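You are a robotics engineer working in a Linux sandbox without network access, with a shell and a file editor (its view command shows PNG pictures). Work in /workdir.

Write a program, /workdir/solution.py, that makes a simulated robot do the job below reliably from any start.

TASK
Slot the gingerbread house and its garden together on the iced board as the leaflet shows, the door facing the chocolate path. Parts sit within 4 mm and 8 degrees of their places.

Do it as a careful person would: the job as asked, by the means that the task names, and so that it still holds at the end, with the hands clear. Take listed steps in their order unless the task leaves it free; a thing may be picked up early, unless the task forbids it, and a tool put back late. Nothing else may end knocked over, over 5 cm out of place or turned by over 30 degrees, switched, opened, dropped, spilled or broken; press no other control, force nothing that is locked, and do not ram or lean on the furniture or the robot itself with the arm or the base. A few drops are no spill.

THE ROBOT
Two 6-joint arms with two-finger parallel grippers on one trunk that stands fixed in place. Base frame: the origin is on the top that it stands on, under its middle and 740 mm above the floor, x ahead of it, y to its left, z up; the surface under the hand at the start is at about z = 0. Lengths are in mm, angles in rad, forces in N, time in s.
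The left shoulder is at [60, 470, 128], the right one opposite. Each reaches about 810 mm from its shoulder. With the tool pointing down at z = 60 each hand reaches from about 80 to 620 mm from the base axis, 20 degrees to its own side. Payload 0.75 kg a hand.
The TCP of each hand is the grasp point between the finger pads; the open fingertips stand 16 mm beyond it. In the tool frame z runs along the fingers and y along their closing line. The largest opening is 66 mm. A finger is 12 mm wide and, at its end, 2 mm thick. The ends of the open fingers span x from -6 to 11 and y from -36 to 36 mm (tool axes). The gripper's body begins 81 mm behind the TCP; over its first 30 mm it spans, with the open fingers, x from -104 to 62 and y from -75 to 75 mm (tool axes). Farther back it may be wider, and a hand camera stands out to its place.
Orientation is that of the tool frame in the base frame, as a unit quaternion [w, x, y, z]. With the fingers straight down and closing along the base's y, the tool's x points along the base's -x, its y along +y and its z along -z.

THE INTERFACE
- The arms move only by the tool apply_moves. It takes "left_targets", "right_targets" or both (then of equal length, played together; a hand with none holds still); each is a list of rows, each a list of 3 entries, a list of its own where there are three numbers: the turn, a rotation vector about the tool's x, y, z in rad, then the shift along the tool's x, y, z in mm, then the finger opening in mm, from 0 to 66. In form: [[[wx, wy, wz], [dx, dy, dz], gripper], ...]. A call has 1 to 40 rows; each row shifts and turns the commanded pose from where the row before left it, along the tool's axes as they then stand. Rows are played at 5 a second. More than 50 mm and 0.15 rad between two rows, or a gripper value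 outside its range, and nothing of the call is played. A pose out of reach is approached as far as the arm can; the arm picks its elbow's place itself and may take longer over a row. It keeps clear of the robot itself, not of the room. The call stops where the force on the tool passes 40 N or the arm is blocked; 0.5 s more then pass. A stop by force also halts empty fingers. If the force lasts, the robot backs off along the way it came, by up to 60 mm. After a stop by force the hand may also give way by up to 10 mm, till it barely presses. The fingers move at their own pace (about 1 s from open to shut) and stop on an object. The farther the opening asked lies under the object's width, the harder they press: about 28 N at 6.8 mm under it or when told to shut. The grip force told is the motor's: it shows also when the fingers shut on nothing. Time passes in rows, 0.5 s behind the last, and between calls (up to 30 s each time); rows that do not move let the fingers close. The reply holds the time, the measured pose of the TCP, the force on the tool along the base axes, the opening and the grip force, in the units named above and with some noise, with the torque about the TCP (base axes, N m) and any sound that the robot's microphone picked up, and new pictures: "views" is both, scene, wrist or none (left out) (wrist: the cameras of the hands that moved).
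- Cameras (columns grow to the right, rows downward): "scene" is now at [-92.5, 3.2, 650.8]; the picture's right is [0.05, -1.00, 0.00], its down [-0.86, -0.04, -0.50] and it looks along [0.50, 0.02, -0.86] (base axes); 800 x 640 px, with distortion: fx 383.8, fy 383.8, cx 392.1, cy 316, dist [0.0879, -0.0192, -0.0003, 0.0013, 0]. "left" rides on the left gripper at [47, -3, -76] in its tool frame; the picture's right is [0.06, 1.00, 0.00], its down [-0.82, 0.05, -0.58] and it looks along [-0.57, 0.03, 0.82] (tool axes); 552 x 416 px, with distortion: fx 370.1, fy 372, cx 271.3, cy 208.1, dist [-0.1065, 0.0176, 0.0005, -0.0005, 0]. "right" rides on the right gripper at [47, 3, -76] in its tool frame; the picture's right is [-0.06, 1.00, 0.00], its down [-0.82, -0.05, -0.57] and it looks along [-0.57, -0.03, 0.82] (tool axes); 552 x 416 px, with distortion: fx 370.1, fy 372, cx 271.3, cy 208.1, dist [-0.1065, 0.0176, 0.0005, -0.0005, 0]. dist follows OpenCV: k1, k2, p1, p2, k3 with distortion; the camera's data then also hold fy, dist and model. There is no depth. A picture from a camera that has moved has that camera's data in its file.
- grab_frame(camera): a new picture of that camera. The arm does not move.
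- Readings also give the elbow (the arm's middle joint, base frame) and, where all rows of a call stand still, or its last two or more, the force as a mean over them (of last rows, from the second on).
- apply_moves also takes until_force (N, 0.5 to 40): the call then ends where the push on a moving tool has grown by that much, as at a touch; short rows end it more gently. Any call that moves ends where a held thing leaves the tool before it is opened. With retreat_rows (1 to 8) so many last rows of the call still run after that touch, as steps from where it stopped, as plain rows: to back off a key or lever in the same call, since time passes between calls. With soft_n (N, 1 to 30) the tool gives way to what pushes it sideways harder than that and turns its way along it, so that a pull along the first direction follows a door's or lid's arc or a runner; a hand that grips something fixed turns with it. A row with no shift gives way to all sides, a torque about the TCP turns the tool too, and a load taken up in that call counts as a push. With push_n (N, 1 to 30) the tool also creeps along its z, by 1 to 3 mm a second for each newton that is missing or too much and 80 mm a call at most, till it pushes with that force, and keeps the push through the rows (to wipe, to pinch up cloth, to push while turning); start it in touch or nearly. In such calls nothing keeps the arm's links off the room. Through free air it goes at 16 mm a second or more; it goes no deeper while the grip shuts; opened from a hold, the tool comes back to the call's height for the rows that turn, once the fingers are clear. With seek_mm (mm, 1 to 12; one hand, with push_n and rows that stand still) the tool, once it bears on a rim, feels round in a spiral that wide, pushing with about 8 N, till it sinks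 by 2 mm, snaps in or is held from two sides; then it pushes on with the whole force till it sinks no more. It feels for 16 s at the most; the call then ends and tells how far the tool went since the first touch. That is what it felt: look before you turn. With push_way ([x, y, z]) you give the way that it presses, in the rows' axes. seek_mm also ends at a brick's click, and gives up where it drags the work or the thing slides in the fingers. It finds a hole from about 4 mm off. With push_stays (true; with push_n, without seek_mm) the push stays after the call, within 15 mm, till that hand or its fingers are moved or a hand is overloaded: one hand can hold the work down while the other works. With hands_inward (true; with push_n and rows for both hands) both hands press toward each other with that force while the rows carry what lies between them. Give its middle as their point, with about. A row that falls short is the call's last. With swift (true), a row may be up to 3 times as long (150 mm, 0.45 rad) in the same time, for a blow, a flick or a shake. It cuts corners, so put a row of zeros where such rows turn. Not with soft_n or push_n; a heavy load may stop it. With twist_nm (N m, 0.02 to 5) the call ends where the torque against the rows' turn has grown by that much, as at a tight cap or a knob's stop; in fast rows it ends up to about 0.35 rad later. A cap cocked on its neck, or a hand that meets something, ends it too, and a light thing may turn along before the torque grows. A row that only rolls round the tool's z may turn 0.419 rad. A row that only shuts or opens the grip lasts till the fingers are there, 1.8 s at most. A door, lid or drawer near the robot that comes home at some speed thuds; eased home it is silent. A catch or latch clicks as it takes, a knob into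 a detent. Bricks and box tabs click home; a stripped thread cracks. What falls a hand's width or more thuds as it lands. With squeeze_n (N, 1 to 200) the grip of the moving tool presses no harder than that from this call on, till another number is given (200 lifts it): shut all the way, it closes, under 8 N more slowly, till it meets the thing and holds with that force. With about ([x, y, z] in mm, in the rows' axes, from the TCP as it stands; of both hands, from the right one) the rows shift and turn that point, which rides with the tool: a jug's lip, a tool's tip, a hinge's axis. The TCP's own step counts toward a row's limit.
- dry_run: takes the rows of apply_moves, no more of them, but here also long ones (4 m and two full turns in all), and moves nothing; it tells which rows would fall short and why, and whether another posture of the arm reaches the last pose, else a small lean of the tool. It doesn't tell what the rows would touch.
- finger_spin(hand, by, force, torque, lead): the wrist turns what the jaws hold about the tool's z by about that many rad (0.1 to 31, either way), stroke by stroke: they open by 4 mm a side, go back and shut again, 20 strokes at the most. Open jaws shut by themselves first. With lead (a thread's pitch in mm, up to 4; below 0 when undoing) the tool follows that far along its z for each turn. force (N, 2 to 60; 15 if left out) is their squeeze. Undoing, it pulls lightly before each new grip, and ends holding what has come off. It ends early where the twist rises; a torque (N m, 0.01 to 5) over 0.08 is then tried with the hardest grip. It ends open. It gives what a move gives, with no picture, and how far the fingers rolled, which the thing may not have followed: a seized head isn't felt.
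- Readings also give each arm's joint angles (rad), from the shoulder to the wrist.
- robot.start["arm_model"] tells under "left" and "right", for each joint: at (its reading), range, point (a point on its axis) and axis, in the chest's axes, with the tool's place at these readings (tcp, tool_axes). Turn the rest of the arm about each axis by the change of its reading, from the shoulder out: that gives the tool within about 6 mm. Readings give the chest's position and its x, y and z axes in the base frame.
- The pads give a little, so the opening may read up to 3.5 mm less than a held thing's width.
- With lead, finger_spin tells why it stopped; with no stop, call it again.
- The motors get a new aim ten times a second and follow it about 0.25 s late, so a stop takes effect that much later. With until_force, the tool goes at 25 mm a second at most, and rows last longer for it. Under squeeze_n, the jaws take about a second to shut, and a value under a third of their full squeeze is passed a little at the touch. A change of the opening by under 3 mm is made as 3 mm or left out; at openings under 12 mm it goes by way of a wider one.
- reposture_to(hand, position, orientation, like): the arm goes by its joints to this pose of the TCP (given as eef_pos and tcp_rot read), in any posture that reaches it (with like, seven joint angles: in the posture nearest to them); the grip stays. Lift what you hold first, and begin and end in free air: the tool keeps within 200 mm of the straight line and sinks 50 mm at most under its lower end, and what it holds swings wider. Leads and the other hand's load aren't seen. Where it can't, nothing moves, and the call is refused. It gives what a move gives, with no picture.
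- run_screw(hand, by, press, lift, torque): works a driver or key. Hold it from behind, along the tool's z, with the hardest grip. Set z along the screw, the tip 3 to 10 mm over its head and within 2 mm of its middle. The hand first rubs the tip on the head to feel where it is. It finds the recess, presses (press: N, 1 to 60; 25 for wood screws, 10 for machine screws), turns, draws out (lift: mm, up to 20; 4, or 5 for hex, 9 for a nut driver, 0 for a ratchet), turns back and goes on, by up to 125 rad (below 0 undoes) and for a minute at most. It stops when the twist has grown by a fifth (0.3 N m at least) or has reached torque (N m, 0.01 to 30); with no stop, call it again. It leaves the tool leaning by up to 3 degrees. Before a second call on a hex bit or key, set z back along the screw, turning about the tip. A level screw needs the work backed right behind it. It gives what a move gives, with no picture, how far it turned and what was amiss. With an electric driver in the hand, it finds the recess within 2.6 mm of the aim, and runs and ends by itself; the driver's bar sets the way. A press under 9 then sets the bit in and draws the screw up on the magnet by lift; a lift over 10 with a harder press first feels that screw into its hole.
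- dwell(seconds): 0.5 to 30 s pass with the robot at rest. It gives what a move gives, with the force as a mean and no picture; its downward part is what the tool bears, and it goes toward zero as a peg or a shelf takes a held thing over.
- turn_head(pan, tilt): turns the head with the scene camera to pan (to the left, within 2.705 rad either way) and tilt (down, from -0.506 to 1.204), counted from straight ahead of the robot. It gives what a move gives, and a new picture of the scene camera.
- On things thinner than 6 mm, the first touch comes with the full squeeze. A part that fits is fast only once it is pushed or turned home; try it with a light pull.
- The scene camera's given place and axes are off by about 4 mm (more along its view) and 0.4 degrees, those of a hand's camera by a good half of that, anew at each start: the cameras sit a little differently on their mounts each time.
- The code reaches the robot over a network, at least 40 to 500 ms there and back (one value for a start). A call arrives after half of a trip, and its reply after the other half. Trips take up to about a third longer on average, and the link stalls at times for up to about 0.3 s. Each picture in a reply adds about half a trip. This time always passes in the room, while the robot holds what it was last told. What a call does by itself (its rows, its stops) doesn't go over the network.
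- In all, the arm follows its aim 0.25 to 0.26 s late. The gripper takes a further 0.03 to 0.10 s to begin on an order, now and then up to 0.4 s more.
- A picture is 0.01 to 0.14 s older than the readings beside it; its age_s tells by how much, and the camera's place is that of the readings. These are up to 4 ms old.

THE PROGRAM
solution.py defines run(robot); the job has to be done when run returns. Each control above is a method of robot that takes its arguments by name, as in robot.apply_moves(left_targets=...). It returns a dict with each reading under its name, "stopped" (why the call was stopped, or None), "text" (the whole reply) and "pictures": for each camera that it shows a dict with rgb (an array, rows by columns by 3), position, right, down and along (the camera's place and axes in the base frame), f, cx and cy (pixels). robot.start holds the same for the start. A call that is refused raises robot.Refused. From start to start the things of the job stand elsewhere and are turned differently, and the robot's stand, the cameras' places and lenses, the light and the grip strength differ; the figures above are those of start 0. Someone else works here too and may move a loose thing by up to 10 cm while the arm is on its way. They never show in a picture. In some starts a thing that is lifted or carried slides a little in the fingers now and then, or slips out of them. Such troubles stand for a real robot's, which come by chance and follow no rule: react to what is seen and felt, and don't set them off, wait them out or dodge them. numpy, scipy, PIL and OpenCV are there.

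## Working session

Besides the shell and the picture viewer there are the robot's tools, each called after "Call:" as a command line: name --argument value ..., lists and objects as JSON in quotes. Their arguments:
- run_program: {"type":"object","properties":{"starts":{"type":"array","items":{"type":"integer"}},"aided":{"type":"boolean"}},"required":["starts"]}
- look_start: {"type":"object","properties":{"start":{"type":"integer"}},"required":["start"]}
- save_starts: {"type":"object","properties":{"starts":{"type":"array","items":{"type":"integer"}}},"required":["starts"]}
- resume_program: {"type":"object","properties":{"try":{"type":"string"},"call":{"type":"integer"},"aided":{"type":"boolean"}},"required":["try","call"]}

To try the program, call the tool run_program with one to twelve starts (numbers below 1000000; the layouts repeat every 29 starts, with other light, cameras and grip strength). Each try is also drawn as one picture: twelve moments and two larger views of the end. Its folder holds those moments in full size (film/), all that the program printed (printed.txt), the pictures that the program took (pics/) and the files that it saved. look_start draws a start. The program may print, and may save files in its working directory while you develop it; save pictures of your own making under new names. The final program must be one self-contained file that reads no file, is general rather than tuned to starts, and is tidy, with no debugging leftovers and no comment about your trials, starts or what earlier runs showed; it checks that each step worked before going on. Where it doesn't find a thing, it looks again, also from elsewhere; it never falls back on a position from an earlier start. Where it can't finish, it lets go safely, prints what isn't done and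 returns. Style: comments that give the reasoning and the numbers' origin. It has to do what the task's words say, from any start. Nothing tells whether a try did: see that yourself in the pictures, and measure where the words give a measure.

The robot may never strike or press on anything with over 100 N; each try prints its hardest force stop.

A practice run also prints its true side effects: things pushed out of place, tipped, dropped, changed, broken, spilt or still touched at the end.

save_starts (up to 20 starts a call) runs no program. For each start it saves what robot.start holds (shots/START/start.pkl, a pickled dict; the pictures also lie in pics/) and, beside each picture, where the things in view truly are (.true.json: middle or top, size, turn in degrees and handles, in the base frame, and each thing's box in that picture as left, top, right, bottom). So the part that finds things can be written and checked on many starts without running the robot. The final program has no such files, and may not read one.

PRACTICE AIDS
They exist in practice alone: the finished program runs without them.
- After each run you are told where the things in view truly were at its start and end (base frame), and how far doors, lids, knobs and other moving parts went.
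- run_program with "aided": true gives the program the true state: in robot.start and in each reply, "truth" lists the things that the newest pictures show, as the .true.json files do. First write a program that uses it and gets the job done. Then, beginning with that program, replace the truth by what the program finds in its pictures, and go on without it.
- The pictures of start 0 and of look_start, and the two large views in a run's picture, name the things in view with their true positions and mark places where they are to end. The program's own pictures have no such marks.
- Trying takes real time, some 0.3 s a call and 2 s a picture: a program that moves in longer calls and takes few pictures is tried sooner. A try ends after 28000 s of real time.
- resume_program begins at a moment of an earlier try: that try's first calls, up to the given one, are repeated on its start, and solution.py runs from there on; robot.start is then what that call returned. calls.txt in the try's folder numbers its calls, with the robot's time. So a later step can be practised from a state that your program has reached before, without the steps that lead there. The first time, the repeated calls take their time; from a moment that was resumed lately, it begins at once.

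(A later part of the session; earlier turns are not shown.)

```bash
cd /workdir && cat src/80_job.py | head -420
```

```text
# --------------------------------------------------------------------------- building

IN_HAND = (3, 1.5, 3), (3, 5, 3)        # mm and degrees by which a part may have moved in the fingers
HOPS = [(0, 0), (0, 0), (0, 1.5), (0, -1.5), (1.5, 0), (-1.5, 0)]     # mm aside for each try at a slot


class Descent:
    """A held part's way down into its place, by the latest measure of both."""

    def __init__(self, arm, place, board):
        self.arm, self.part, self.place, self.board = arm, arm.load, place, board
        self.up, self.top = place.up(place.goal(board)), place.depth + HOVER
        self.brink = min(self.top - 6, place.entry + 12)        # the height at which it is lined up

    def point(self):
        return apply(self.part.local, self.place.point)

    def tool(self, height, move=np.eye(4)):
        """The tool's pose with the part so high over its place, and moved so in its own axes."""
        return shift(height * self.up) @ self.place.goal(self.board) @ move @ inverse(self.part.local)

    def miss(self):
        return self.arm.miss(self.tool(0), self.point())

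    def rise_to(self, height):
        self.arm.slide(shift((height + self.miss() @ self.up) * self.up) @ self.arm.T, self.point(), self.up, 7)

    def sink(self, height, move):
        return self.arm.slide(self.tool(height, move), self.point(), -self.up, 5, self.place.entry - height)

    def straight(self, aside):
        self.arm.settle(self.tool(self.brink, aside), self.point(), self.up)
        self.sink(0, aside)

    def corner_first(self, aside, tilt):
        """A slot leaves 0.5 mm at each end. A long foot that meets the bevel there swings in the fingers toward
        that end and jams. So the low corner goes 4 mm below the bevel, 2.5 mm from its end, and then up against it."""
        arm, point, height = self.arm, self.point(), SLOT_DEPTH - BEVEL
        sense, drop = np.sign(tilt), self.part.kind.foot / 2 * np.sin(abs(tilt) * DEG)
        short, long = (aside @ shift(along * sense * X) @ spin(Y, tilt) for along in (-2, 1.5))
        arm.settle(self.tool(self.brink, short), point, self.up)
        if arm.slide(self.tool(height, short), point, -self.up, 5, BEVEL + drop) > 2.5:
            return
        arm.slide(self.tool(height, long), point, sense * self.place.goal(self.board)[:3, 0], 3)
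        # As the part comes level the hand turns on by 3 mm at the foot, which keeps the corner against that end.
        pinch = apply(inverse(self.part.local), PINCH)
        swing = shift(pinch) @ pose(rot(Y, -3 * sense / pinch[2])) @ shift(-pinch)
        level = aside @ shift(0.5 * sense * X) @ swing
        ends = solve_joints(arm.side, np.array([self.tool(height, long), self.tool(4, level)]))
        for q in np.linspace(*ends, int(extent(arm.side, *ends)[1] / (2 * DEG)) + 2)[1:]:
            arm.nudge(forward(arm.side, q), point, self.up, 0)
        self.sink(0, level)
        self.part.T = self.part.T @ inverse(swing)


class Builder(Team):
    """Takes parts and slots them in."""

    def stand_off(self, arm, tool, least, opening, solids):
        """How far back along its axis the hand begins or ends a straight run to tool:
        least mm, or up to 42 more where that is farther from other things."""
        backs = least + np.arange(0, 43, 6)
        q = solve_joints(arm.side, tool @ shift(np.outer(-backs, Z)))
        gap = np.where(joint_room(q) > 0, clearance(arm.side, q, opening, solids), -FAR)
        passable = np.minimum.accumulate(gap) >= min(gap[0], 6) - 1
        return backs[np.argmax(np.minimum(gap, 22) * passable - 99 * ~passable)]

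    def opening_for(self, arm, part, grip):
        """As wide as the neighbours allow, so that the fingers pass the part with room to spare."""
        q = solve_joints(arm.side, part.T @ grip["T"] @ shift(np.outer([0, -0.5, -1], grip["back"] * Z)))
        solids = self.obstacles(arm, part)
        options = np.minimum(grip["width"] + SPARE + np.array([0, 3, 6, 10]), 66)
        gap = np.array([clearance(arm.side, q, opening, solids).min() for opening in options])
        return options[np.argmax(np.minimum(gap, (options - grip["width"]) / 2) + options / 100)]

    def take(self, arm, part, grip):
        """Looks at a resting part from close by, grips it and lifts it."""
        room, tool = self.room, part.T @ grip["T"]
        self.make_way(arm, solve_joints(arm.side, np.array([tool, shift(lift_of(part)) @ tool])))
        opening = self.opening_for(arm, part, grip)
        back = self.stand_off(arm, tool, grip["back"], opening, self.obstacles(arm))
        self.go(arm, solve_joints(arm.side, tool @ shift(-back * Z)), opening)
        views = [self.look(arm)]
        if part.parent in (room.rack, room.tray):
            room.refit(views, part.parent)
        if not self.pinpoint(views, part, shift(part.middle()), (2.5, 2.5, 1), 2.5):
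            room.lose(part)
            raise Trouble(f"the {part.name} is not where it was")
        # Beside a flat part the fingertips go right down to the ground.
        tool = shift(-1.5 * part.kind.lies(part.T) * Z) @ part.T @ grip["T"]
        way, lift, arm.grip = tool[:3, 2], lift_of(part), grip
        arm.settle(tool @ shift(-back * Z), PINCH, way)
        if arm.slide(tool, PINCH, way, 10, grip["back"] - 8) < 4:
            arm.grasp(grip["width"])
        if not grip["width"] - 4.5 < arm.gap < grip["width"] + 3:
            arm.set_opening(opening)
            self.back_off(arm)
            raise Trouble(f"the fingers missed the {part.name}")
        room.pick(part, arm)
        if arm.slide(shift(lift) @ arm.T, PINCH, unit(lift), 7) > 6:
            self.let_go(arm)
            raise Trouble(f"the {part.name} does not come free")

    def let_go(self, arm):
        part, arm.load = arm.load, None
        self.room.note(part)
        grip = arm.grip.copy()
        grip["T"] = inverse(part.T) @ arm.T
        arm.set_opening(self.opening_for(arm, part, grip))
        self.back_off(arm)

    def back_off(self, arm):
        """Draws the open fingers straight back from a part."""
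        back = self.stand_off(arm, arm.T, arm.grip["back"], arm.opening, self.obstacles(arm))
        arm.slide(arm.T @ shift(-back * Z), PINCH, -arm.T[:3, 2], 10)
        arm.grip = None

    def measure(self, views, part, place, frame, shifts, turns):
        """Finds the part and those it sits on, all relative to the board as the same pictures show it."""
        room, anchors = self.room, [anchor.part for anchor, _ in place.anchors]
        for view in views:
            self.register(view)
        doubts = [camera_doubt(view) for view in views] + [Doubt(a, shift(a.middle()), 0.7, 0.7) for a in anchors]
        if anchors:
            fit(views, [room.board] + anchors, room.things(), doubts)
        seen = self.pinpoint(views, part, frame, shifts, turns)
        if seen:
            fit(views, [part, room.board] + anchors, room.things(), doubts + [Doubt(part, frame, shifts, turns)])
        return seen

    def watch(self, arm, part, place, count, keep_clear, shifts, turns):
        """Measures a part at its place by this hand's picture and count of the other hand's, or more if need be."""
        landmarks = [self.room.board] + [anchor.part for anchor, _ in place.anchors]
        frame = arm.T @ shift(PINCH) if arm.load else shift(part.middle())
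        views = [self.look(arm)]
        for more in (count, 1, 1):
            views = self.observe(self.other(arm), part, more, landmarks, views, keep_clear)
            if self.measure(views, part, place, frame, shifts, turns):
                return
        raise Trouble(f"the {part.name} is not seen where it should be")

    def tilt_for(self, way):
        """The tilt in degrees, to the roomier side, that puts the corners of a long foot
        up to 8.6 mm apart in height; 0 where the part is to go in straight."""
        arm, part, place = way.arm, way.part, way.place
        pinch = apply(inverse(part.local), PINCH)
        if place.flat or place.anchors or part.kind.foot < 40 or arm.grip["width"] != 8 or pinch[2] < 25:
            return 0
        tilts = np.array([-1, 1]) * min(8.6 / part.kind.foot / DEG, 8)
        q = solve_joints(arm.side, way.tool(SLOT_DEPTH - BEVEL, spin(Y, tilts)))
        space = np.minimum(clearance(arm.side, q, arm.gap, solids_of(self.room.things(part))), 100 * joint_room(q) + 6)
        return tilts[space.argmax()] * (space.max() > 1)

    def insert(self, arm, place):
        """Holds the part over its place, has the other hand look at it from two sides, and lowers it."""
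        room, part = self.room, arm.load
        goal = place.goal(room.board)
        costs = place_costs(arm.side, part.kind, goal, place, arm.held_by(), solids_of(room.things(part)), 0.06)
        if np.isinf(costs).all():
            raise Trouble(f"the {part.name} cannot be put there by this grip")
        part.T = part.T @ part.kind.turns[costs.argmin()]
        way = Descent(arm, place, room.board)
        tilt = self.tilt_for(way)
        course = solve_joints(arm.side, np.array([way.tool(way.top), way.tool(0), way.tool(way.brink, spin(Y, tilt)),
                                                  way.tool(0) @ shift(-(arm.grip["back"] + 30) * Z)]))
        self.make_way(arm, course)
        self.go(arm, course[0])
        sweep = [solid for q in course[1:] for solid in arm_solids(arm.side, q, arm.gap + 17)] + part.solids(goal)
        self.watch(arm, part, place, 2, sweep, *IN_HAND)
        try:
            entered = False
            for attempt, hop in enumerate(HOPS):
                aside = shift(np.r_[hop, 0] * (not place.flat))
                if entered:
                    way.sink(0, np.eye(4))
                elif tilt:
                    way.corner_first(aside, tilt)
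                else:
                    way.straight(aside)
                self.watch(arm, part, place, 1, sweep, 1.5, 3)
                short = way.miss() @ -way.up
                if short < 2 and norm(way.miss()) < (4 if place in room.places else 8):
                    break
                # Once it has entered, it may only have slid in the fingers.
                entered = not entered and short < place.entry - 4 and arm.askew(way.tool(0)) < 3.5
                if not entered:
                    way.rise_to(way.brink)
                    self.watch(arm, part, place, 2, sweep, 1.5, 3)
            else:
                raise Trouble(f"the {part.name} does not go in")
        except Trouble:
            way.rise_to(way.top)
            raise
        self.let_go(arm)
        if not self.measure([self.look(arm), self.look(self.other(arm))], part, place, shift(part.middle()), 1.5, 2):
            room.lose(part)
            raise Trouble(f"the {part.name} did not stay where it was put")
        room.note(part)

    def find_in_hand(self, arm):
        """Seeks the held part however it may have swung about the pinch, and tells if it was seen."""
        part, pinch = arm.load, arm.T @ shift(PINCH)
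        views = self.observe(self.other(arm), Part(part.name, part.T), 2, views=[self.look(arm)], distances=(200, 260))
        moves = shift(grid(np.arange(-12, 13, 4), [0], np.arange(-12, 25, 4)))[:, None] @ spin(Y, np.arange(0, 360, 6))
        rolls = spin(Z, np.arange(0, 180, 30) if part.name == "lollipop" else [0])
        poses = ((pinch @ moves @ inverse(pinch) @ part.T).reshape(-1, 1, 4, 4) @ rolls).reshape(-1, 4, 4)
        before = part.T
        seen = hunt(views, part, self.room.things(part), poses, 2.5, 5, np.inf) > 0.5
        part.T = part.T if seen else before
        return seen

    def lay_down(self, arm):
        """Lowers whatever the hand holds till it touches open table, and lets go."""
        solids = self.obstacles(arm)
        spots = grid(np.arange(110, 540, 25), np.arange(-360, 361, 30), [30])
        free = gaps(spots[:, None], 50, solids + FURNITURE[1:] + SHOULDER_ZONES)
        tools = pose(rot(Z, np.arange(4) * np.pi / 2) @ np.diag([-1., 1, -1]), spots[:, None] + 110 * Z)
        high, low = (solve_joints(arm.side, shift(-down * Z) @ tools).reshape(-1, 6) for down in (0, 120))
        cost = norm((high - arm.q) * LEVER) / 50 - np.repeat(free, 4)
        best = np.argmin(np.where(np.minimum(joint_room(high), joint_room(low)) > 0.05, cost, np.inf))
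        self.go(arm, high[best])
        arm.slide(forward(arm.side, low[best]), PINCH, -Z, 5)
        self.room.lose(arm.load)
        arm.load = arm.grip = None
        arm.set_opening(66)
        arm.travel([arm.q, high[best]])

    def shove_tray(self, part):
        """Frees a part that is wedged beside the tray: the shut fingertips push the tray 30 mm away from it.
        That is done once each way at most, so the tray stays within the 50 mm that the task allows."""
        tray, box = self.room.tray, self.room.tray.shape.solids[0][0]
        beside = (apply(inverse(tray.T), part.middle()) - box.middle)[:2]
        axis = np.argmax(np.abs(beside) - box.half[:2])
        if axis in self.shoved or not -10 < abs(beside[axis]) - box.half[axis] < 40:
            return False
        arm, way, along = self.arms[1], -np.sign(beside[axis]) * tray.T[:3, axis], tray.T[:3, 1 - axis]
        # The tips go 7 mm below the tray's top, 8 mm from its edge; the nearer its middle, the less it turns.
        offset, lean, roll = grid(np.arange(-90, 91, 10), [0, 10, 20], [0, 180]).T
        edge = apply(tray.T, box.middle) - (box.half[axis] + 8) * way + 2 * Z
        frames = pose(axes_from(-Z - np.outer(np.tan(lean * DEG), way), along), edge + np.outer(offset, along))
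        tools = frames @ spin(Z, roll) @ shift(-FINGER_TIP.mean(0))
        starts, solids = tools @ shift(-50 * Z), solids_of(self.room.things())
        q = solve_joints(arm.side, np.array([starts, tools, shift(34 * way) @ tools]))
        gap = np.minimum(clearance(arm.side, q[0], 0, solids), clearance(arm.side, q[1], 0, solids))
        merit = np.where((joint_room(q) > 0.05).all(0) & (gap > 0), np.minimum(gap, 4) - np.abs(offset) / 40, -np.inf)
        if np.isinf(merit).all():
            return False
        best = merit.argmax()
        self.go(arm, q[0, best], 0)
        down = tools[best, :3, 2]
        arm.settle(starts[best], PINCH, down)
        if arm.slide(tools[best], PINCH, down, 8, 18) < 3:
            self.shoved.add(axis)
            pushed = 30 - arm.slide(shift(34 * way) @ arm.T, PINCH, way, 6)
            part.ride(None)
            tray.T = shift(pushed * way) @ tray.T
            arm.slide(shift(-4 * way) @ arm.T, PINCH, -way, 4)
        arm.slide(arm.T @ shift(-60 * Z), PINCH, -down, 10)
        self.room.lose(part)
        return True

    def carry(self, place, parts, aside=False):
        """Takes the handiest of these parts one leg along its route to the place."""
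        held = [arm.load for arm in self.arms if arm.load]
        routes = [(find_route(self.room, part, place, aside), part) for part in held or parts]
        route, part = min(routes, key=lambda option: option[0].cost, default=(NO_ROUTE, None))
        if route is NO_ROUTE:
            if held:
                self.lay_down(part.holder())
            elif not any(self.shove_tray(part) for part in parts if part.kind.lies(part.T)):
                raise Trouble(f"no {place.name} can be brought to its place")
            return self.survey()
        arm = self.arms[route.side == "right"]
        if not held:
            self.take(arm, part, route.grip)
        self.insert(arm, route.target)

    def recover(self):
        """Gets the hands out of wherever they stopped and looks at everything anew."""
        for arm in self.arms:
            if arm.load:
                arm.rest(5)
                if arm.gap < arm.grip["width"] / 2:
                    self.room.lose(arm.load)
                    arm.load = None
            if arm.grip is not None and not arm.load:
                arm.set_opening(min(max(arm.opening, arm.grip["width"] + SPARE), 66))
                self.back_off(arm)
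        self.find_fittings()
        for arm in self.arms:
            if arm.load and not self.find_in_hand(arm):
                self.lay_down(arm)
        self.survey()

    def persist(self, finished, step):
        """Repeats a step till its aim is reached or it has gone wrong four times, and ends with empty hands."""
        troubles, upset = 0, False
        for _ in range(12):
            try:
                if upset or self.misplaced(self.overview()):
                    self.recover()
                upset = False
                if troubles >= 4:
                    for arm in self.arms:
                        if arm.load:
                            self.lay_down(arm)
                    return
                if not finished():
                    step()
                if finished():
                    return
            except Trouble as trouble:
                print(f"Trying again: {trouble}.")
                troubles, upset = troubles + 1, True

    def clear_board(self):
        """Lollipops that have fallen on or beside the board are laid aside while a hand can still get at them."""
        room = self.room
        place = next(place for place in room.places if place.name == "lollipop")

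        def strays():
            return [part for part in room.parts if part.name == place.name and part.known and room.in_the_way(part)]

        for count in reversed(range(len(strays()))):
            self.persist(lambda: len(strays()) <= count, lambda: self.carry(place, strays(), aside=True))

    def fill(self, place):
        room = self.room
        earlier = room.places[:room.places.index(place)]

        def spares():
            return [part for part in room.parts if part.name == place.name and part.known and part.place not in earlier]

        self.persist(lambda: place.done(room.board) or not place.ready(),
                     lambda: self.carry(place, [place.part] if place.part else spares()))

    def build(self):
        """Goes through the leaflet, and again for what could not be done or has come undone."""
        room = self.room
        retry(self.begin)
        retry(self.survey)
        room.put_in_order()
        self.clear_board()
        for _ in range(3):
            for place in room.places:
                if not place.done(room.board):
                    self.fill(place)
            retry(self.recover)
            if all(place.done(room.board) for place in room.places):
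                return

    def withdraw(self):
        """Ends with empty hands, well clear of the work."""
        for arm in self.arms:
            with contextlib.suppress(Trouble):
                if arm.load:
                    retry(self.lay_down, arm)
                retry(self.go, arm, PARK[arm.side], 66)


def retry(step, *arguments):
    for _ in range(2):
        try:
            return step(*arguments)
        except Trouble as trouble:
            print(f"Trying again: {trouble}.")
    return step(*arguments)


def run(robot):
    builder = Builder(robot)
    try:
        builder.build()
    except Trouble as trouble:
        print(f"Giving up: {trouble}.")
    builder.withdraw()
    missing = [place.name for place in builder.room.places if not place.done(builder.room.board)]
    print("Not in place: " + ", ".join(missing) + "." if missing else "The house and its garden are built.")
```

```bash
cd /workdir && cat src/40_room.py src/70_team.py | cut -c1-200
```

```text
# --------------------------------------------------------------------------- the room

class Kind:
    """What is known of one sort of part: its shape, how it can rest, and where it can be pinched.
    A pinch is a point, the line along which the fingers close, the width there and a cost."""

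    def __init__(self, shape, faces=(), pinches=(), rests=(np.eye(4), FLAT), stable=None, twin_sides=True, red_spot=None):
        self.shape, self.rests, self.stable = shape, rests, stable or rests       # it is set down in the stable ones only
        self.can_lie, self.foot = np.ptp(shape.skin[:, 1]) < 10, np.ptp(shape.skin[shape.skin[:, 2] < 10, 0])
        self.heft = np.prod(np.sort(np.ptp(shape.skin, axis=0))[1:]) / 12000       # about 1 for a wall
        self.spot, self.colour = (shape.middle(), BROWN) if red_spot is None else (np.array(red_spot), RED)
        self.turns = spin(Z, [0, 180] if twin_sides else [0])
        self.pinches = [((x, 0, z), Y, 8.0, 0.0) for x, z in faces] + list(pinches)

    def lies(self, T):
        return self.can_lie and abs(T[2, 2]) < 0.7


def both_sides(*points):
    return [(sense * x, z) for x, z in points for sense in (-1, 1)]


def across(x, z, width):
    """A pinch on the rim, for a part that lies flat. It holds less surely than one on the faces."""
    return (x, 0, z), X, width, 1.5


GABLE_GRIPS = dict(faces=[(0, 98), (0, 85)] + both_sides((22, 84), (42, 66), (52, 50), (28, 12)),
                   pinches=[across(-57.3, 28, 15.4), across(57.3, 28, 15.4)])
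KINDS = {
    "wall": Kind(wall_shape(), [(0, 74), (0, 60), (0, 16)] + both_sides((20, 72), (45, 30)),
                 [across(-53.3, 60, 17.4), across(53.3, 60, 17.4)]),
    "door gable": Kind(gable_shape(True), **GABLE_GRIPS),
    "window gable": Kind(gable_shape(False), **GABLE_GRIPS),
    "roof panel": Kind(roof_shape(), rests=[np.eye(4), spin(Y, 155), spin(Y, -158)], stable=[np.eye(4)], twin_sides=False,
                       pinches=[((50, 0, z), rot(Z, angle * DEG) @ X, 20, cost)
                                for angle in range(0, 180, 30) for z, cost in ((17, 0), (20, 0.5))]
                       + [((x, y, 4), Z, 8, 3) for x, y in ((16, 0), (76, 0), (46, -55), (46, 55))]),
    "chimney": Kind(chimney_shape(), rests=[np.eye(4), FLAT, spin(Y, 90), spin(X, 180)],
                    stable=[np.eye(4), FLAT, spin(Y, 90)],
                    pinches=[((0, 0, z), way, width, 0) for z in (30, 22) for way, width in ((Y, 28), (X, 38))]),
    "tree": Kind(tree_shape(), [(0, 76), (0, 54), (0, 32), (0, 11)], [across(0, 10, 24)]),
    "man": Kind(man_shape(), [(0, 78), (0, 58), (0, 42), (0, 10)], [across(0, 46, 24.6), across(0, 79, 24.6)]),
    "snowman": Kind(snowman_shape(), [(0, 78), (0, 62), (0, 36), (0, 12)], [across(0, 34, 41.6), across(0, 62, 29.6)]),
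    "lollipop": Kind(lollipop_shape(), red_spot=(0, 0, 58), stable=[FLAT],
                     rests=[spin(X, lean) @ spin(Z, roll) for lean in range(40, 125, 16) for roll in range(0, 180, 30)],
                     pinches=[((x, 0, 60), Y, 9, abs(x) / 12) for x in (0, -12, 12)]
                     + [((0, 0, 58), rot(Y, angle * DEG) @ X, 30, 0.7 + abs(angle) / 60) for angle in (-45, -22, 0, 22, 45)]
                     + [((0, 0, z), rot(Z, angle * DEG) @ X, 6.5, cost)
                        for angle in (0, 15, 45, 90, 135, 165) for z, cost in ((33, 0.7), (15, 1.5))]),
    "fence": Kind(fence_shape(), [(0, 33), (0, 12)] + both_sides((20, 30)), [((0, 0, 25), Z, 50, 1.5)]),
}

# The kit comes packed: which part stands in which slot (x, y) of the rack and the tray.
RACK_SLOTS = [("wall", 0, -100), ("wall", 0, -50), ("door gable", 0, 0), ("window gable", 0, 50),
              ("snowman", 120, -100), ("man", 120, -50), ("tree", 120, 0), ("tree", 120, 50)]
TRAY_SLOTS = [("fence", 0, 0), ("fence", 0, 50)]
TRAY_HOLES = [(-32, -57), (20, -57)]
SLOT_FLOOR = 8.0
LOOSE = ["roof panel", "roof panel", "chimney", "lollipop", "lollipop"]
TABLE = (60, 620, -560, 560)        # the part of the table that the hands can work on
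FOUND = 0.42                        # support from which a thing counts as seen; plain wood gives 0.1 to 0.3


class Place:
    """Where a part belongs, in the board's axes. It goes in along its own z, from depth mm up; entry mm
    before the end, point (its own axes) has to find the way. Anchors are the places and spots that it sits on."""

    def __init__(self, name, T, depth=SLOT_DEPTH, point=(0, 0, 0), anchors=(), entry=None, flat=False):
        self.name, self.T, self.point, self.anchors = name, T, np.array(point, float), anchors
        self.depth, self.entry, self.flat, self.part = depth, entry or depth, flat, None

    def up(self, goal):
        return Z if self.flat else goal[:3, 2]

    def ready(self):
        return all(anchor.part for anchor, _ in self.anchors)

    def goal(self, board):
        """Its pose in the room, moved along with the anchors: they have some play in their own slots."""
        if not self.anchors or not self.ready():
            return board.T @ self.T
        spots = np.array([spot for _, spot in self.anchors], float)
        moved = np.array([apply(place.part.local @ inverse(place.T), spot) for place, spot in self.anchors])
        span, middle = spots[1] - spots[0], spots.mean(0)
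        turn = np.cross(span, moved[1] - moved[0])[2] / (span @ span)
        return board.T @ pose(rot(Z, turn), (*moved.mean(0)[:2], middle[2])) @ shift(-middle) @ self.T

    def miss(self, part, board):
        """How far the part is from this place: mm at its middle or its foot, and degrees."""
        errors = inverse(board.T @ self.T) @ part.T @ part.kind.turns
        error = errors[norm(turn_of(errors)).argmin()]
        points = np.array([part.shape.middle(), self.point])
        return norm(apply(error, points) - points).max(), norm(turn_of(error)) / DEG

    def done(self, board):
        return self.part is not None and np.less(self.miss(self.part, board), (4, 8)).all()


def leaflet_steps():
    """The leaflet's nine steps. The slots were measured on the board, which they are marked out on."""
    def in_slots(name, *spots, yaw=0):
        return [Place(name, level(x, y, BOARD_TOP - SLOT_DEPTH, yaw)) for x, y in spots]

    walls = in_slots("wall", (-45, 35), (45, 35), yaw=90)
    gables = [Place(name, level(0, y, BOARD_TOP), 80, (0, 0, 40), [(wall, (wall.T[0, 3], y, 80)) for wall in walls], 42)
              for name, y in (("door gable", -5), ("window gable", 75))]
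    roofs = [Place("roof panel", level(0, 35, BOARD_TOP + APEX, yaw) @ spin(Y, SLOPE) @ shift(X), 16, (30, 0, 0),
                   [(gable, (x, gable.T[1, 3], 130)) for gable in gables]) for yaw, x in ((0, 30), (180, -30))]
    chimney = Place("chimney", level(0, 35, 142.6), 10, (0, 0, 5), [(roof, (0, y, 148)) for roof, y in zip(roofs, (-35, 105))])
    return [walls, gables, roofs, [chimney], in_slots("tree", (-116, 60), (116, 60)),
            in_slots("man", (-112, -45)) + in_slots("snowman", (112, -45)),
            in_slots("lollipop", (-36, -75), (36, -75)), in_slots("fence", (-98, -100), (98, -100))]


class Part(Thing):
    def __init__(self, name, T=np.eye(4), parent=None):
        super().__init__(name, KINDS[name].shape, T, parent)
        self.kind, self.place, self.known = KINDS[name], None, False

    def holder(self):
        return self.parent if isinstance(self.parent, Arm) else None


class Room:
    """Where everything is thought to be."""

    def __init__(self):
        self.board, self.leaflet = Thing("board", board_shape()), Thing("leaflet", leaflet_shape())
        self.rack = Thing("rack", stand_shape(-78, 163, -131, 76))
        self.tray = Thing("tray", stand_shape(-57, 198, -161, 71))
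        self.fittings, self.rough = [], set()       # those found so far, and those seen only from afar
        self.slots = [(name, level(x, y, SLOT_FLOOR), stand) for stand, slots in
                      ((self.rack, RACK_SLOTS), (self.tray, TRAY_SLOTS)) for name, x, y in slots]
        self.parts = [Part(*slot) for slot in self.slots] + [Part(name) for name in LOOSE]
        self.steps = leaflet_steps()
        self.places = list(itertools.chain(*self.steps))
        self.slots += [(place.name, place.T, self.board) for place in self.places]
        self.slots += [("lollipop", level(x, y, SLOT_FLOOR, yaw), self.tray) for x, y in TRAY_HOLES for yaw in range(0, 180, 15)]

    def things(self, *without):
        return [thing for thing in self.fittings + [p for p in self.parts if p.known] if thing not in without]

    def put_in_order(self):
        """Within a step the place farther from the tray goes first, so that the nearer one can serve as a stopover."""
        self.places = [place for step in self.steps
                       for place in sorted(step, key=lambda place: -(self.board.T @ place.T)[:2, 3].sum())]

    def forerunners(self, place):
        """The parts that will be built in before this place's turn."""
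        return [Part(other.name, self.board.T @ other.T) for other in self.places[:self.places.index(place)]]

    def free_slots(self, part):
        """Where the part can stand in the garden for a while; a round hole takes it at any turn."""
        stops = []
        for place in self.places:
            slack = KINDS[place.name].foot - part.kind.foot
            if place.name == part.name == "lollipop":
                stops += list(place.T @ spin(Z, np.arange(0, 180, 30)))
            elif not place.anchors and part.kind.can_lie and part.kind.foot > 20 and -1 < slack < 30:
                spare = max(round(slack / 2) - 3, 0)
                stops += [place.T @ shift(along * X) for along in {0, -spare, spare}]
        stops = np.reshape(stops, (-1, 4, 4))
        stops = stops[overlap(part.shape, shift(SLOT_DEPTH * Z) @ self.board.T @ stops, self.things(part, self.board)) < -3]
        return [Place(part.name, T) for T in stops]

    def in_the_way(self, part):
        """Whether a loose part lies on the board or so near that the garden would hem it in."""
        near = gaps(apply(part.T, part.shape.skin)[None], 0, self.board.solids())[0] < 30
        return bool(part.holder()) or near and part.kind.lies(part.T)

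    def relief(self, without):
        """A function for the height of what lies under points: a stand, the board, a flat part or the table."""
        xs, ys = np.arange(TABLE[0] - 90, TABLE[1] + 90, 2), np.arange(TABLE[2] - 90, TABLE[3] + 90, 2)
        heights = np.zeros((len(xs), len(ys)))
        for thing in self.things(without, self.leaflet):
            points = apply(thing.T, thing.shape.skin)
            if points[:, 2].max() < 50:
                top = np.median(points[points[:, 2] > np.median(points[:, 2]) - 0.1, 2])
                cover = np.zeros(heights.shape, np.uint8)
                cv2.fillConvexPoly(cover, cv2.convexHull(np.int32((points[:, 1::-1] - (ys[0], xs[0])) / 2)), 1)
                heights = np.maximum(heights, cv2.erode(cover, np.ones((5, 5))) * top)
        limit = np.array(heights.shape) - 1
        return lambda at: heights[tuple(np.moveaxis(np.clip((at[..., :2] - (xs[0], ys[0])) / 2, 0, limit).astype(int), -1, 0))]

    def suspects(self, view):
        """Patches of biscuit brown or sweet red that nothing known accounts for, largest first: points 15 mm over the table."""
        patches = view.discounting(self.things()).patches([BROWN, RED])
        _, _, sizes, middles = cv2.connectedComponentsWithStats(cv2.morphologyEx(patches, cv2.MORPH_CLOSE, np.ones((3, 3))))
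        rays = np.column_stack([(middles - view.centre) / view.focal, np.ones(len(middles))]) @ view.T[:3, :3].T
        depths = (15 - view.T[2, 3]) / np.minimum(rays[:, 2], -1e-3)
        points, areas = view.T[:3, 3] + rays * depths[:, None], sizes[:, cv2.CC_STAT_AREA] * (depths / view.focal[0]) ** 2
        # A sweet on a wall covers some 40 square mm, a lollipop's disc 250 to 700.
        keep = (areas > 130) & (points[:, :2] > TABLE[::2]).all(1) & (points[:, :2] < TABLE[1::2]).all(1)
        keep &= ~hidden(points - 30 * X, view.T[:3, 3], self.leaflet.solids(), 0)
        keep[0] = False
        return points[keep][np.argsort(-areas[keep])]

    def pick(self, part, arm):
        self.lose(part)
        part.ride(arm)
        part.known, arm.load = True, part

    def lose(self, part):
        if part.place:
            part.place.part = part.place = None
        part.ride(None)
        part.known = False

    def note(self, part):
        """Notes what a part that is at rest rides on, and the place that it sits in."""
        self.lose(part)
        part.known = True
        for stand in (self.board, self.rack, self.tray):
            if stand.shape.solids[0][0].distance(apply(inverse(stand.T), part.middle() * (1, 1, 0))) < 1:
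                part.ride(stand)
        for place in self.places:
            if place.name == part.name and not place.part and np.less(place.miss(part, self.board), (15, 20)).all():
                part.place, place.part = place, part

    def group(self, thing):
        """A fitting with all that rides on it as one thing, and the other things."""
        members = [thing] + [part for part in self.parts if part.parent is thing]
        return Thing(thing.name, joined(members, thing.T), thing.T), self.things(*members)

    def refit(self, views, thing):
        """Follows a small shift of a fitting, and tells if it was seen."""
        group, others = self.group(thing)
        seen = locate(views, group, others, Doubt(group, group.T, (3, 3, 0.05), (0.02, 0.02, 1))) > FOUND
        if seen:
            thing.T = flattened(group.T)
        return seen

    def seek_fitting(self, views, thing, spots, yaws):
        """Seeks a fitting at all these spots and turns, and tells if it was seen."""
        group, others = self.group(thing)
        poses = (shift(spots)[:, None] @ spin(Z, yaws)).reshape(-1, 4, 4)
        seen = hunt([view.discounting(others) for view in views], group, others, poses, (4, 4, 1), (0.2, 0.2, 2), 8) > 0.3
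        if seen:
            thing.T = flattened(group.T)
        return seen

    def find_fitting(self, view, thing):
        """Finds the board, the leaflet or a stand in an overview, and tells if its place is known.
        A stand is told by what it carries; when it is empty, it no longer matters."""
        riders, stand = [part for part in self.parts if part.parent is thing], thing in (self.rack, self.tray)
        if thing in self.fittings and (self.refit([view], thing) or stand and not riders):
            return True
        step = 4.5 if stand else 8.5
        spots = grid(np.arange(TABLE[0], TABLE[1] + 60, step), np.arange(*TABLE[2:], step), [0])
        if stand:
            spots = spots[view.discounting(self.group(thing)[1]).near_patch(spots + 30 * Z, BROWN, 20)]
        if self.seek_fitting([view], thing, spots, np.arange(0, 360, 5) if thing is self.board else np.arange(-135, -44, 3.5)):
            self.fittings += [thing] * (thing not in self.fittings)
            self.rough.add(thing)
            for part in riders:
                part.known = True
        return thing in self.fittings

    def find_part(self, views, part, near, radius):
        """Seeks a part within radius of near, in any way that it can have come to rest, and tells its score."""
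        views, ground, kind = [view.discounting(self.things(part)) for view in views], self.relief(part), part.kind

        def plausible(points):
            return np.all([view.near_patch(points, kind.colour, 10 if kind.can_lie else 22) for view in views], 0)

        spots = grid(*2 * [np.arange(-radius, radius, 4)], [0]) + (*near[:2], 0)
        spots = spots[np.any([plausible(spots + height * Z) for height in (5, 20, 35, 50, 65)], 0)]
        poses = [np.array([part.T] + [stand.T @ T for name, T, stand in self.slots if name == part.name])]
        for turned in (spin(Z, np.arange(0, 360, 9))[:, None] @ np.array(kind.rests) @ shift(-kind.spot)).reshape(-1, 4, 4):
            feet = spots[:, None] + apply(turned, part.shape.skin[::1 + len(part.shape.skin) // 30])
            settled = spots + Z * (ground(feet) - feet[..., 2]).max(1)[:, None]
            poses.append(shift(settled) @ turned)
        poses = np.concatenate(poses)
        return hunt(views, part, self.things(part), poses[plausible(apply(poses, kind.spot))], 2.5, 6, 11)


# --------------------------------------------------------------------------- looking and learning

PARK = {side: solve_joints(side, pose(np.diag([-1., 1, -1]), (300, y, 290))) for side, y in (("left", 390), ("right", -390))}
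# Where the hands look for a part that the head does not see: behind and beside the board and the stands.
LOOKOUTS = np.array([(450, -200, 0), (300, -160, 0), (400, -380, 0), (470, 30, 0), (380, 220, 0), (430, 400, 0)])
# What calibration has to find for each arm, with its likely size: the joints' offsets
# (rad; the wrist's make up the task's 2 to 6 degrees) and the camera's seat (mm, rad).
ARM_ERRORS = np.array([0.02, 0.015, 0.015, 0.045, 0.045, 0.045, 2, 2, 2, 0.004, 0.004, 0.004])
BOARD_ERRORS = np.array([6, 6, 0.01, 1e-4, 1e-4, 0.03])


def camera_at(arm, motors, errors):
    return forward(arm.side, motors + errors[..., :6]) @ arm.mount @ twist(errors[..., 6:])


def drift(T, point):
    """The shift of point and the turn that the motion T makes."""
    return np.concatenate([apply(T, point) - point, turn_of(T)], -1)


def slab(height):
    return [(Solid((TABLE[0] + 100, TABLE[2], 0), (TABLE[1], TABLE[3], height)), np.eye(4))]


class Team:
    """Both arms and the cameras, and what they have learnt about the room."""

    def __init__(self, robot):
        self.robot, self.room, self.random, self.arms = robot, Room(), np.random.default_rng(0), []
        self.arms += [Arm(robot, side, self.arms) for side in SHOULDER]
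        self.unseen = []                    # stands in for things that are not found yet
        self.scene_seat, self.shoved = np.eye(4), set()

    def other(self, arm):
        return self.arms[arm is self.arms[0]]

    def obstacles(self, arm, *without):
        return solids_of(self.room.things(arm.load, *without)) + self.other(arm).solids() + self.unseen

    def go(self, arm, q, opening=None, insist=True):
        """Travels to these joint angles; the fingers are at the narrower of the two openings meanwhile.
        Where it has to insist, a third of the usual margin will do."""
        opening = arm.opening if opening is None else opening
        arm.set_opening(min(opening, arm.opening))
        if q is not PARK[arm.side]:
            self.make_way(arm, np.linspace(arm.q, q, 12))
        solids = self.obstacles(arm)
        for share in (1, 0.6, 0.33) if insist else (1,):
            path = plan_path(arm.side, arm.q, q, lambda at: arm.clearance(at, solids), share * arm.margin, self.random)
            if path is not None:
                arm.travel(path)
                return arm.set_opening(opening)
        raise NoWay(f"the {arm.side} arm finds no clear way")

    def park(self, arm):
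        if norm((arm.q - PARK[arm.side]) * LEVER) > 40 and not arm.load:
            self.go(arm, PARK[arm.side])

    def make_way(self, arm, q):
        """Parks the other arm if it is idle and near to any of these joint angles of this one."""
        other = self.other(arm)
        if (arm.clearance(q, other.solids()) < np.minimum(arm.clearance(q, []), 35)).any():
            self.park(other)

    def view(self, picture, T):
        return View(picture, T, [solid for arm in self.arms for solid in arm.solids()])

    def look(self, arm):
        picture = arm.rest(1, views="wrist")["pictures"][arm.side]
        return self.view(picture, arm.T @ arm.camera)

    def overview(self, pan=0.0, tilt=1.0):
        picture = self.arms[0].call(self.robot.turn_head, pan=pan, tilt=tilt)["pictures"]["scene"]
        return self.view(picture, camera_pose(picture) @ self.scene_seat)

    def prospects(self, arm, subject, landmarks, distances, lowest, keep_clear=()):
        """The arm's viewpoints on the subject, and what each would tell."""
        options = viewpoints(arm, subject.middle(), self.obstacles(arm) + list(keep_clear), distances, lowest)
        others, body = self.room.things(), self.other(arm).solids()
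        cameras = (Camera(arm.lens, T @ arm.camera, hand_solids(T, 66) + body) for T in forward(arm.side, options))
        return options, np.reshape([information(camera, subject, landmarks, others) for camera in cameras], (-1, 6, 6))

    def tour(self, arm, options, gains, known, regret):
        """Visits one viewpoint after another, always the one that leaves the least regret, and yields its picture.
        known is the information at hand, and gains what each viewpoint adds to it."""
        while len(options):
            best = np.argmin(regret(known + gains) + norm((options - arm.q) * LEVER) / 3000)
            try:
                self.go(arm, options[best], arm.opening if arm.load else 66, insist=False)
                known = known + gains[best]
                yield self.look(arm)
            except NoWay:
                pass
            options, gains = np.delete(options, best, 0), np.delete(gains, best, 0)

    def observe(self, arm, subject, count, landmarks=(), views=(), keep_clear=(), distances=(150, 210), lowest=12):
        """Adds count close pictures of the subject to views; a turn weighs as much as the shift it makes 60 mm away."""
        options, gains = self.prospects(arm, subject, list(landmarks), distances, lowest, keep_clear)
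        known = np.diag(np.repeat([4, 0.1], 3) ** -2) + sum(
            information(view, subject, list(landmarks), self.room.things()) for view in views)

        def regret(H):
            return np.sqrt(np.diagonal(np.linalg.inv(H), 0, 1, 2) @ np.repeat([1, 60 ** 2], 3))

        return list(views) + list(itertools.islice(self.tour(arm, options, gains, known, regret), count))

    def calibrate(self):
        """Each hand photographs the board in six postures, chosen to tell its errors apart. The board's
        place and both arms' errors are then those with which all these pictures agree."""
        board, sightings = self.room.board, []
        middle, first_guess = board.middle(), board.T
        for arm in self.arms:
            options, gains = self.prospects(arm, board, [], (200, 330), 28)
            moved = camera_at(arm, options[:, None], np.diag(ARM_ERRORS)) @ inverse(camera_at(arm, options, np.zeros(12)))[:, None]
            slopes = drift(moved.reshape(-1, 4, 4), middle).reshape(-1, 12, 6)
            gains = 8 * slopes @ gains @ np.swapaxes(slopes, 1, 2)
            tour = self.tour(arm, options, gains, np.eye(12), lambda H: -np.linalg.slogdet(H)[1] / 3)
            for view in itertools.islice(tour, 11):
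                seen = Thing("board", board.shape, board.T)
                astray = twist(self.random.normal(size=(20000, 6)) * np.repeat([10, 3 * DEG], 3))
                if hunt([view], seen, [], view.T @ astray @ inverse(view.T) @ board.T, 4, 2, np.inf, 4) > 0.5:
                    weight = np.linalg.cholesky(8 * information(view, seen, [], []))
                    sightings.append((arm, arm.motors, inverse(view.T) @ seen.T, weight))
                    self.adjust(sightings, first_guess)
                if sum(sighting[0] is arm for sighting in sightings) == 6:
                    break
            else:
                raise Trouble(f"the {arm.side} hand's camera does not find the board")
            self.park(arm)
        for arm in self.arms:
            arm.margin = 14.0

    def adjust(self, sightings, first_guess):
        board, middle = self.room.board, self.room.board.middle()

        def unpack(x):
            errors = x * np.r_[ARM_ERRORS, ARM_ERRORS, BOARD_ERRORS]
            return dict(zip(self.arms, (errors[:12], errors[12:24]))), first_guess @ twist(errors[24:])

        def residuals(x):
            errors, T = unpack(x)
            return np.concatenate([x] + [drift(camera_at(arm, motors, errors[arm]) @ seen @ inverse(T), middle) @ weight
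                                         for arm, motors, seen, weight in sightings])

        errors, board.T = unpack(least_squares(residuals, np.zeros(30), loss="soft_l1", f_scale=2).x)
        for arm in self.arms:
            arm.offset, arm.camera = errors[arm][:6], arm.mount @ twist(errors[arm][6:])

    def register(self, view, shifts=1.5, turns=0.4):
        """Corrects the camera's pose by the board in its picture."""
        board = self.room.board
        seen, others = Thing("board", board.shape, board.T), self.room.things(board)
        if len(view.visible_marks(seen, others)) > 25:
            if locate([view], seen, others, Doubt(seen, view.T, shifts, turns)) < 0.35:
                raise Trouble("the board is not where it was")
            view.T = board.T @ inverse(seen.T) @ view.T

    def pinpoint(self, views, part, frame, shifts, turns):
        """Corrects the part's pose by the pictures; if they suit it poorly, it is sought farther off."""
        others, before, results = self.room.things(), part.T, []
        for widen in (1, 2.5):
            part.T = before
            doubt = Doubt(part, frame, np.multiply(shifts, widen), np.multiply(turns, widen))
            results.append((locate(views, part, others, doubt) - 0.02 * widen, part.T))
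            if results[0][0] > 0.6:
                break
        support, T = max(results, key=lambda result: result[0])
        part.T = T if support > FOUND else before
        return support > FOUND

    def begin(self):
        """Nothing but the leaflet is over 130 mm high, so the arms can get out of the picture once that is found."""
        for arm in self.arms:
            arm.rezero()
        picture = self.robot.start["pictures"]["scene"]
        self.room.find_fitting(self.view(picture, camera_pose(picture)), self.room.leaflet)
        self.unseen = slab(130)
        self.find_fittings()
        self.unseen = slab(90)
        self.calibrate()
        view = self.overview()
        told = view.T
        self.register(view, 4, 0.4)
        self.scene_seat = inverse(told) @ view.T

    def find_fittings(self):
        room = self.room
        for arm in self.arms:
            self.park(arm)
        for pan, tilt in ((0, 1.0), (0.4, 0.9), (-0.4, 0.9), (0, 0.7)):
            view = self.overview(pan, tilt)
            if all([room.find_fitting(view, thing) for thing in (room.board, room.leaflet, room.rack, room.tray)]):
                return view
        raise Trouble("the board, the leaflet, the rack or the tray is not to be seen")

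    def nearest_arm(self, point):
        """The arm to look at point with; the other one gets out of the picture."""
        arm = min(self.arms, key=lambda arm: norm(SHOULDER[arm.side] - point) + 400 * bool(arm.load))
        self.park(self.other(arm))
        return arm

    def misplaced(self, view):
        """The resting parts that this overview should show and does not."""
        things = self.room.things()
        sights = [(part, *view.support(part, things)) for part in self.room.parts if part.known and not part.holder()]
        return [part for part, support, count in sights if count > 20 and support < 0.2]

    def survey(self):
        """Checks everything in an overview, and goes close to each patch that could be a missing part."""
        room, self.unseen = self.room, []
        views = [self.find_fittings()]
        for part in self.misplaced(views[0]):
            room.lose(part)
        self.unseen, visited = slab(90), [np.zeros(3)]
        if room.tray in room.rough:
            # From afar a fence fits about as well one picket (14.4 mm) to the side.
            tray = room.tray.T
            close = self.observe(self.nearest_arm(tray[:3, 3]), Part("fence", tray), 2, distances=(200, 260), lowest=28)
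            spots = apply(tray, grid(np.arange(-20, 21, 2), np.arange(-8, 9, 2), [0]))
            if close and room.seek_fitting(close, room.tray, spots, turn_of(tray)[2] / DEG + np.arange(-3, 4)):
                room.rough.remove(room.tray)
        lookouts = list(LOOKOUTS)
        while not all(part.known for part in room.parts) and len(visited) < 12:
            spots = np.vstack([room.suspects(view) for view in views])
            spots = spots[norm(spots[:, None] - visited).min(1) > 25]
            if len(spots):
                visited.append(spots[0])
                views += self.identify(spots[0])
            elif lookouts:
                spot = lookouts.pop(0)
                views += self.observe(self.nearest_arm(spot), Part("roof panel", shift(spot)), 1, distances=(260, 330), lowest=60)
            else:
                break
        self.unseen = []

    def identify(self, spot):
        """Finds out which of the missing parts lies near spot, and returns the pictures taken for it."""
        room, arm = self.room, self.nearest_arm(spot)

        def look_at(subject, count, views=()):
            views = self.observe(arm, subject, count, views=views, distances=(200, 240), lowest=28 if views else 44)
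            for view in views[-count:]:
                fit([view], room.things(), room.things(), [camera_doubt(view)])
            return views

        views = look_at(Part("chimney", shift(spot - 15 * Z)), 2)
        missing = {part.name: part for part in room.parts if not part.known}.values()
        if views:
            score, part = max(((room.find_part(views, part, spot, 50), part) for part in missing), key=lambda s: s[0])
            if 0.35 < score < 0.7:
                views = look_at(part, 1, views)
                score = room.find_part(views, part, apply(part.T, part.kind.spot), 25)
            if score > 0.5:
                room.note(part)
        return views
```

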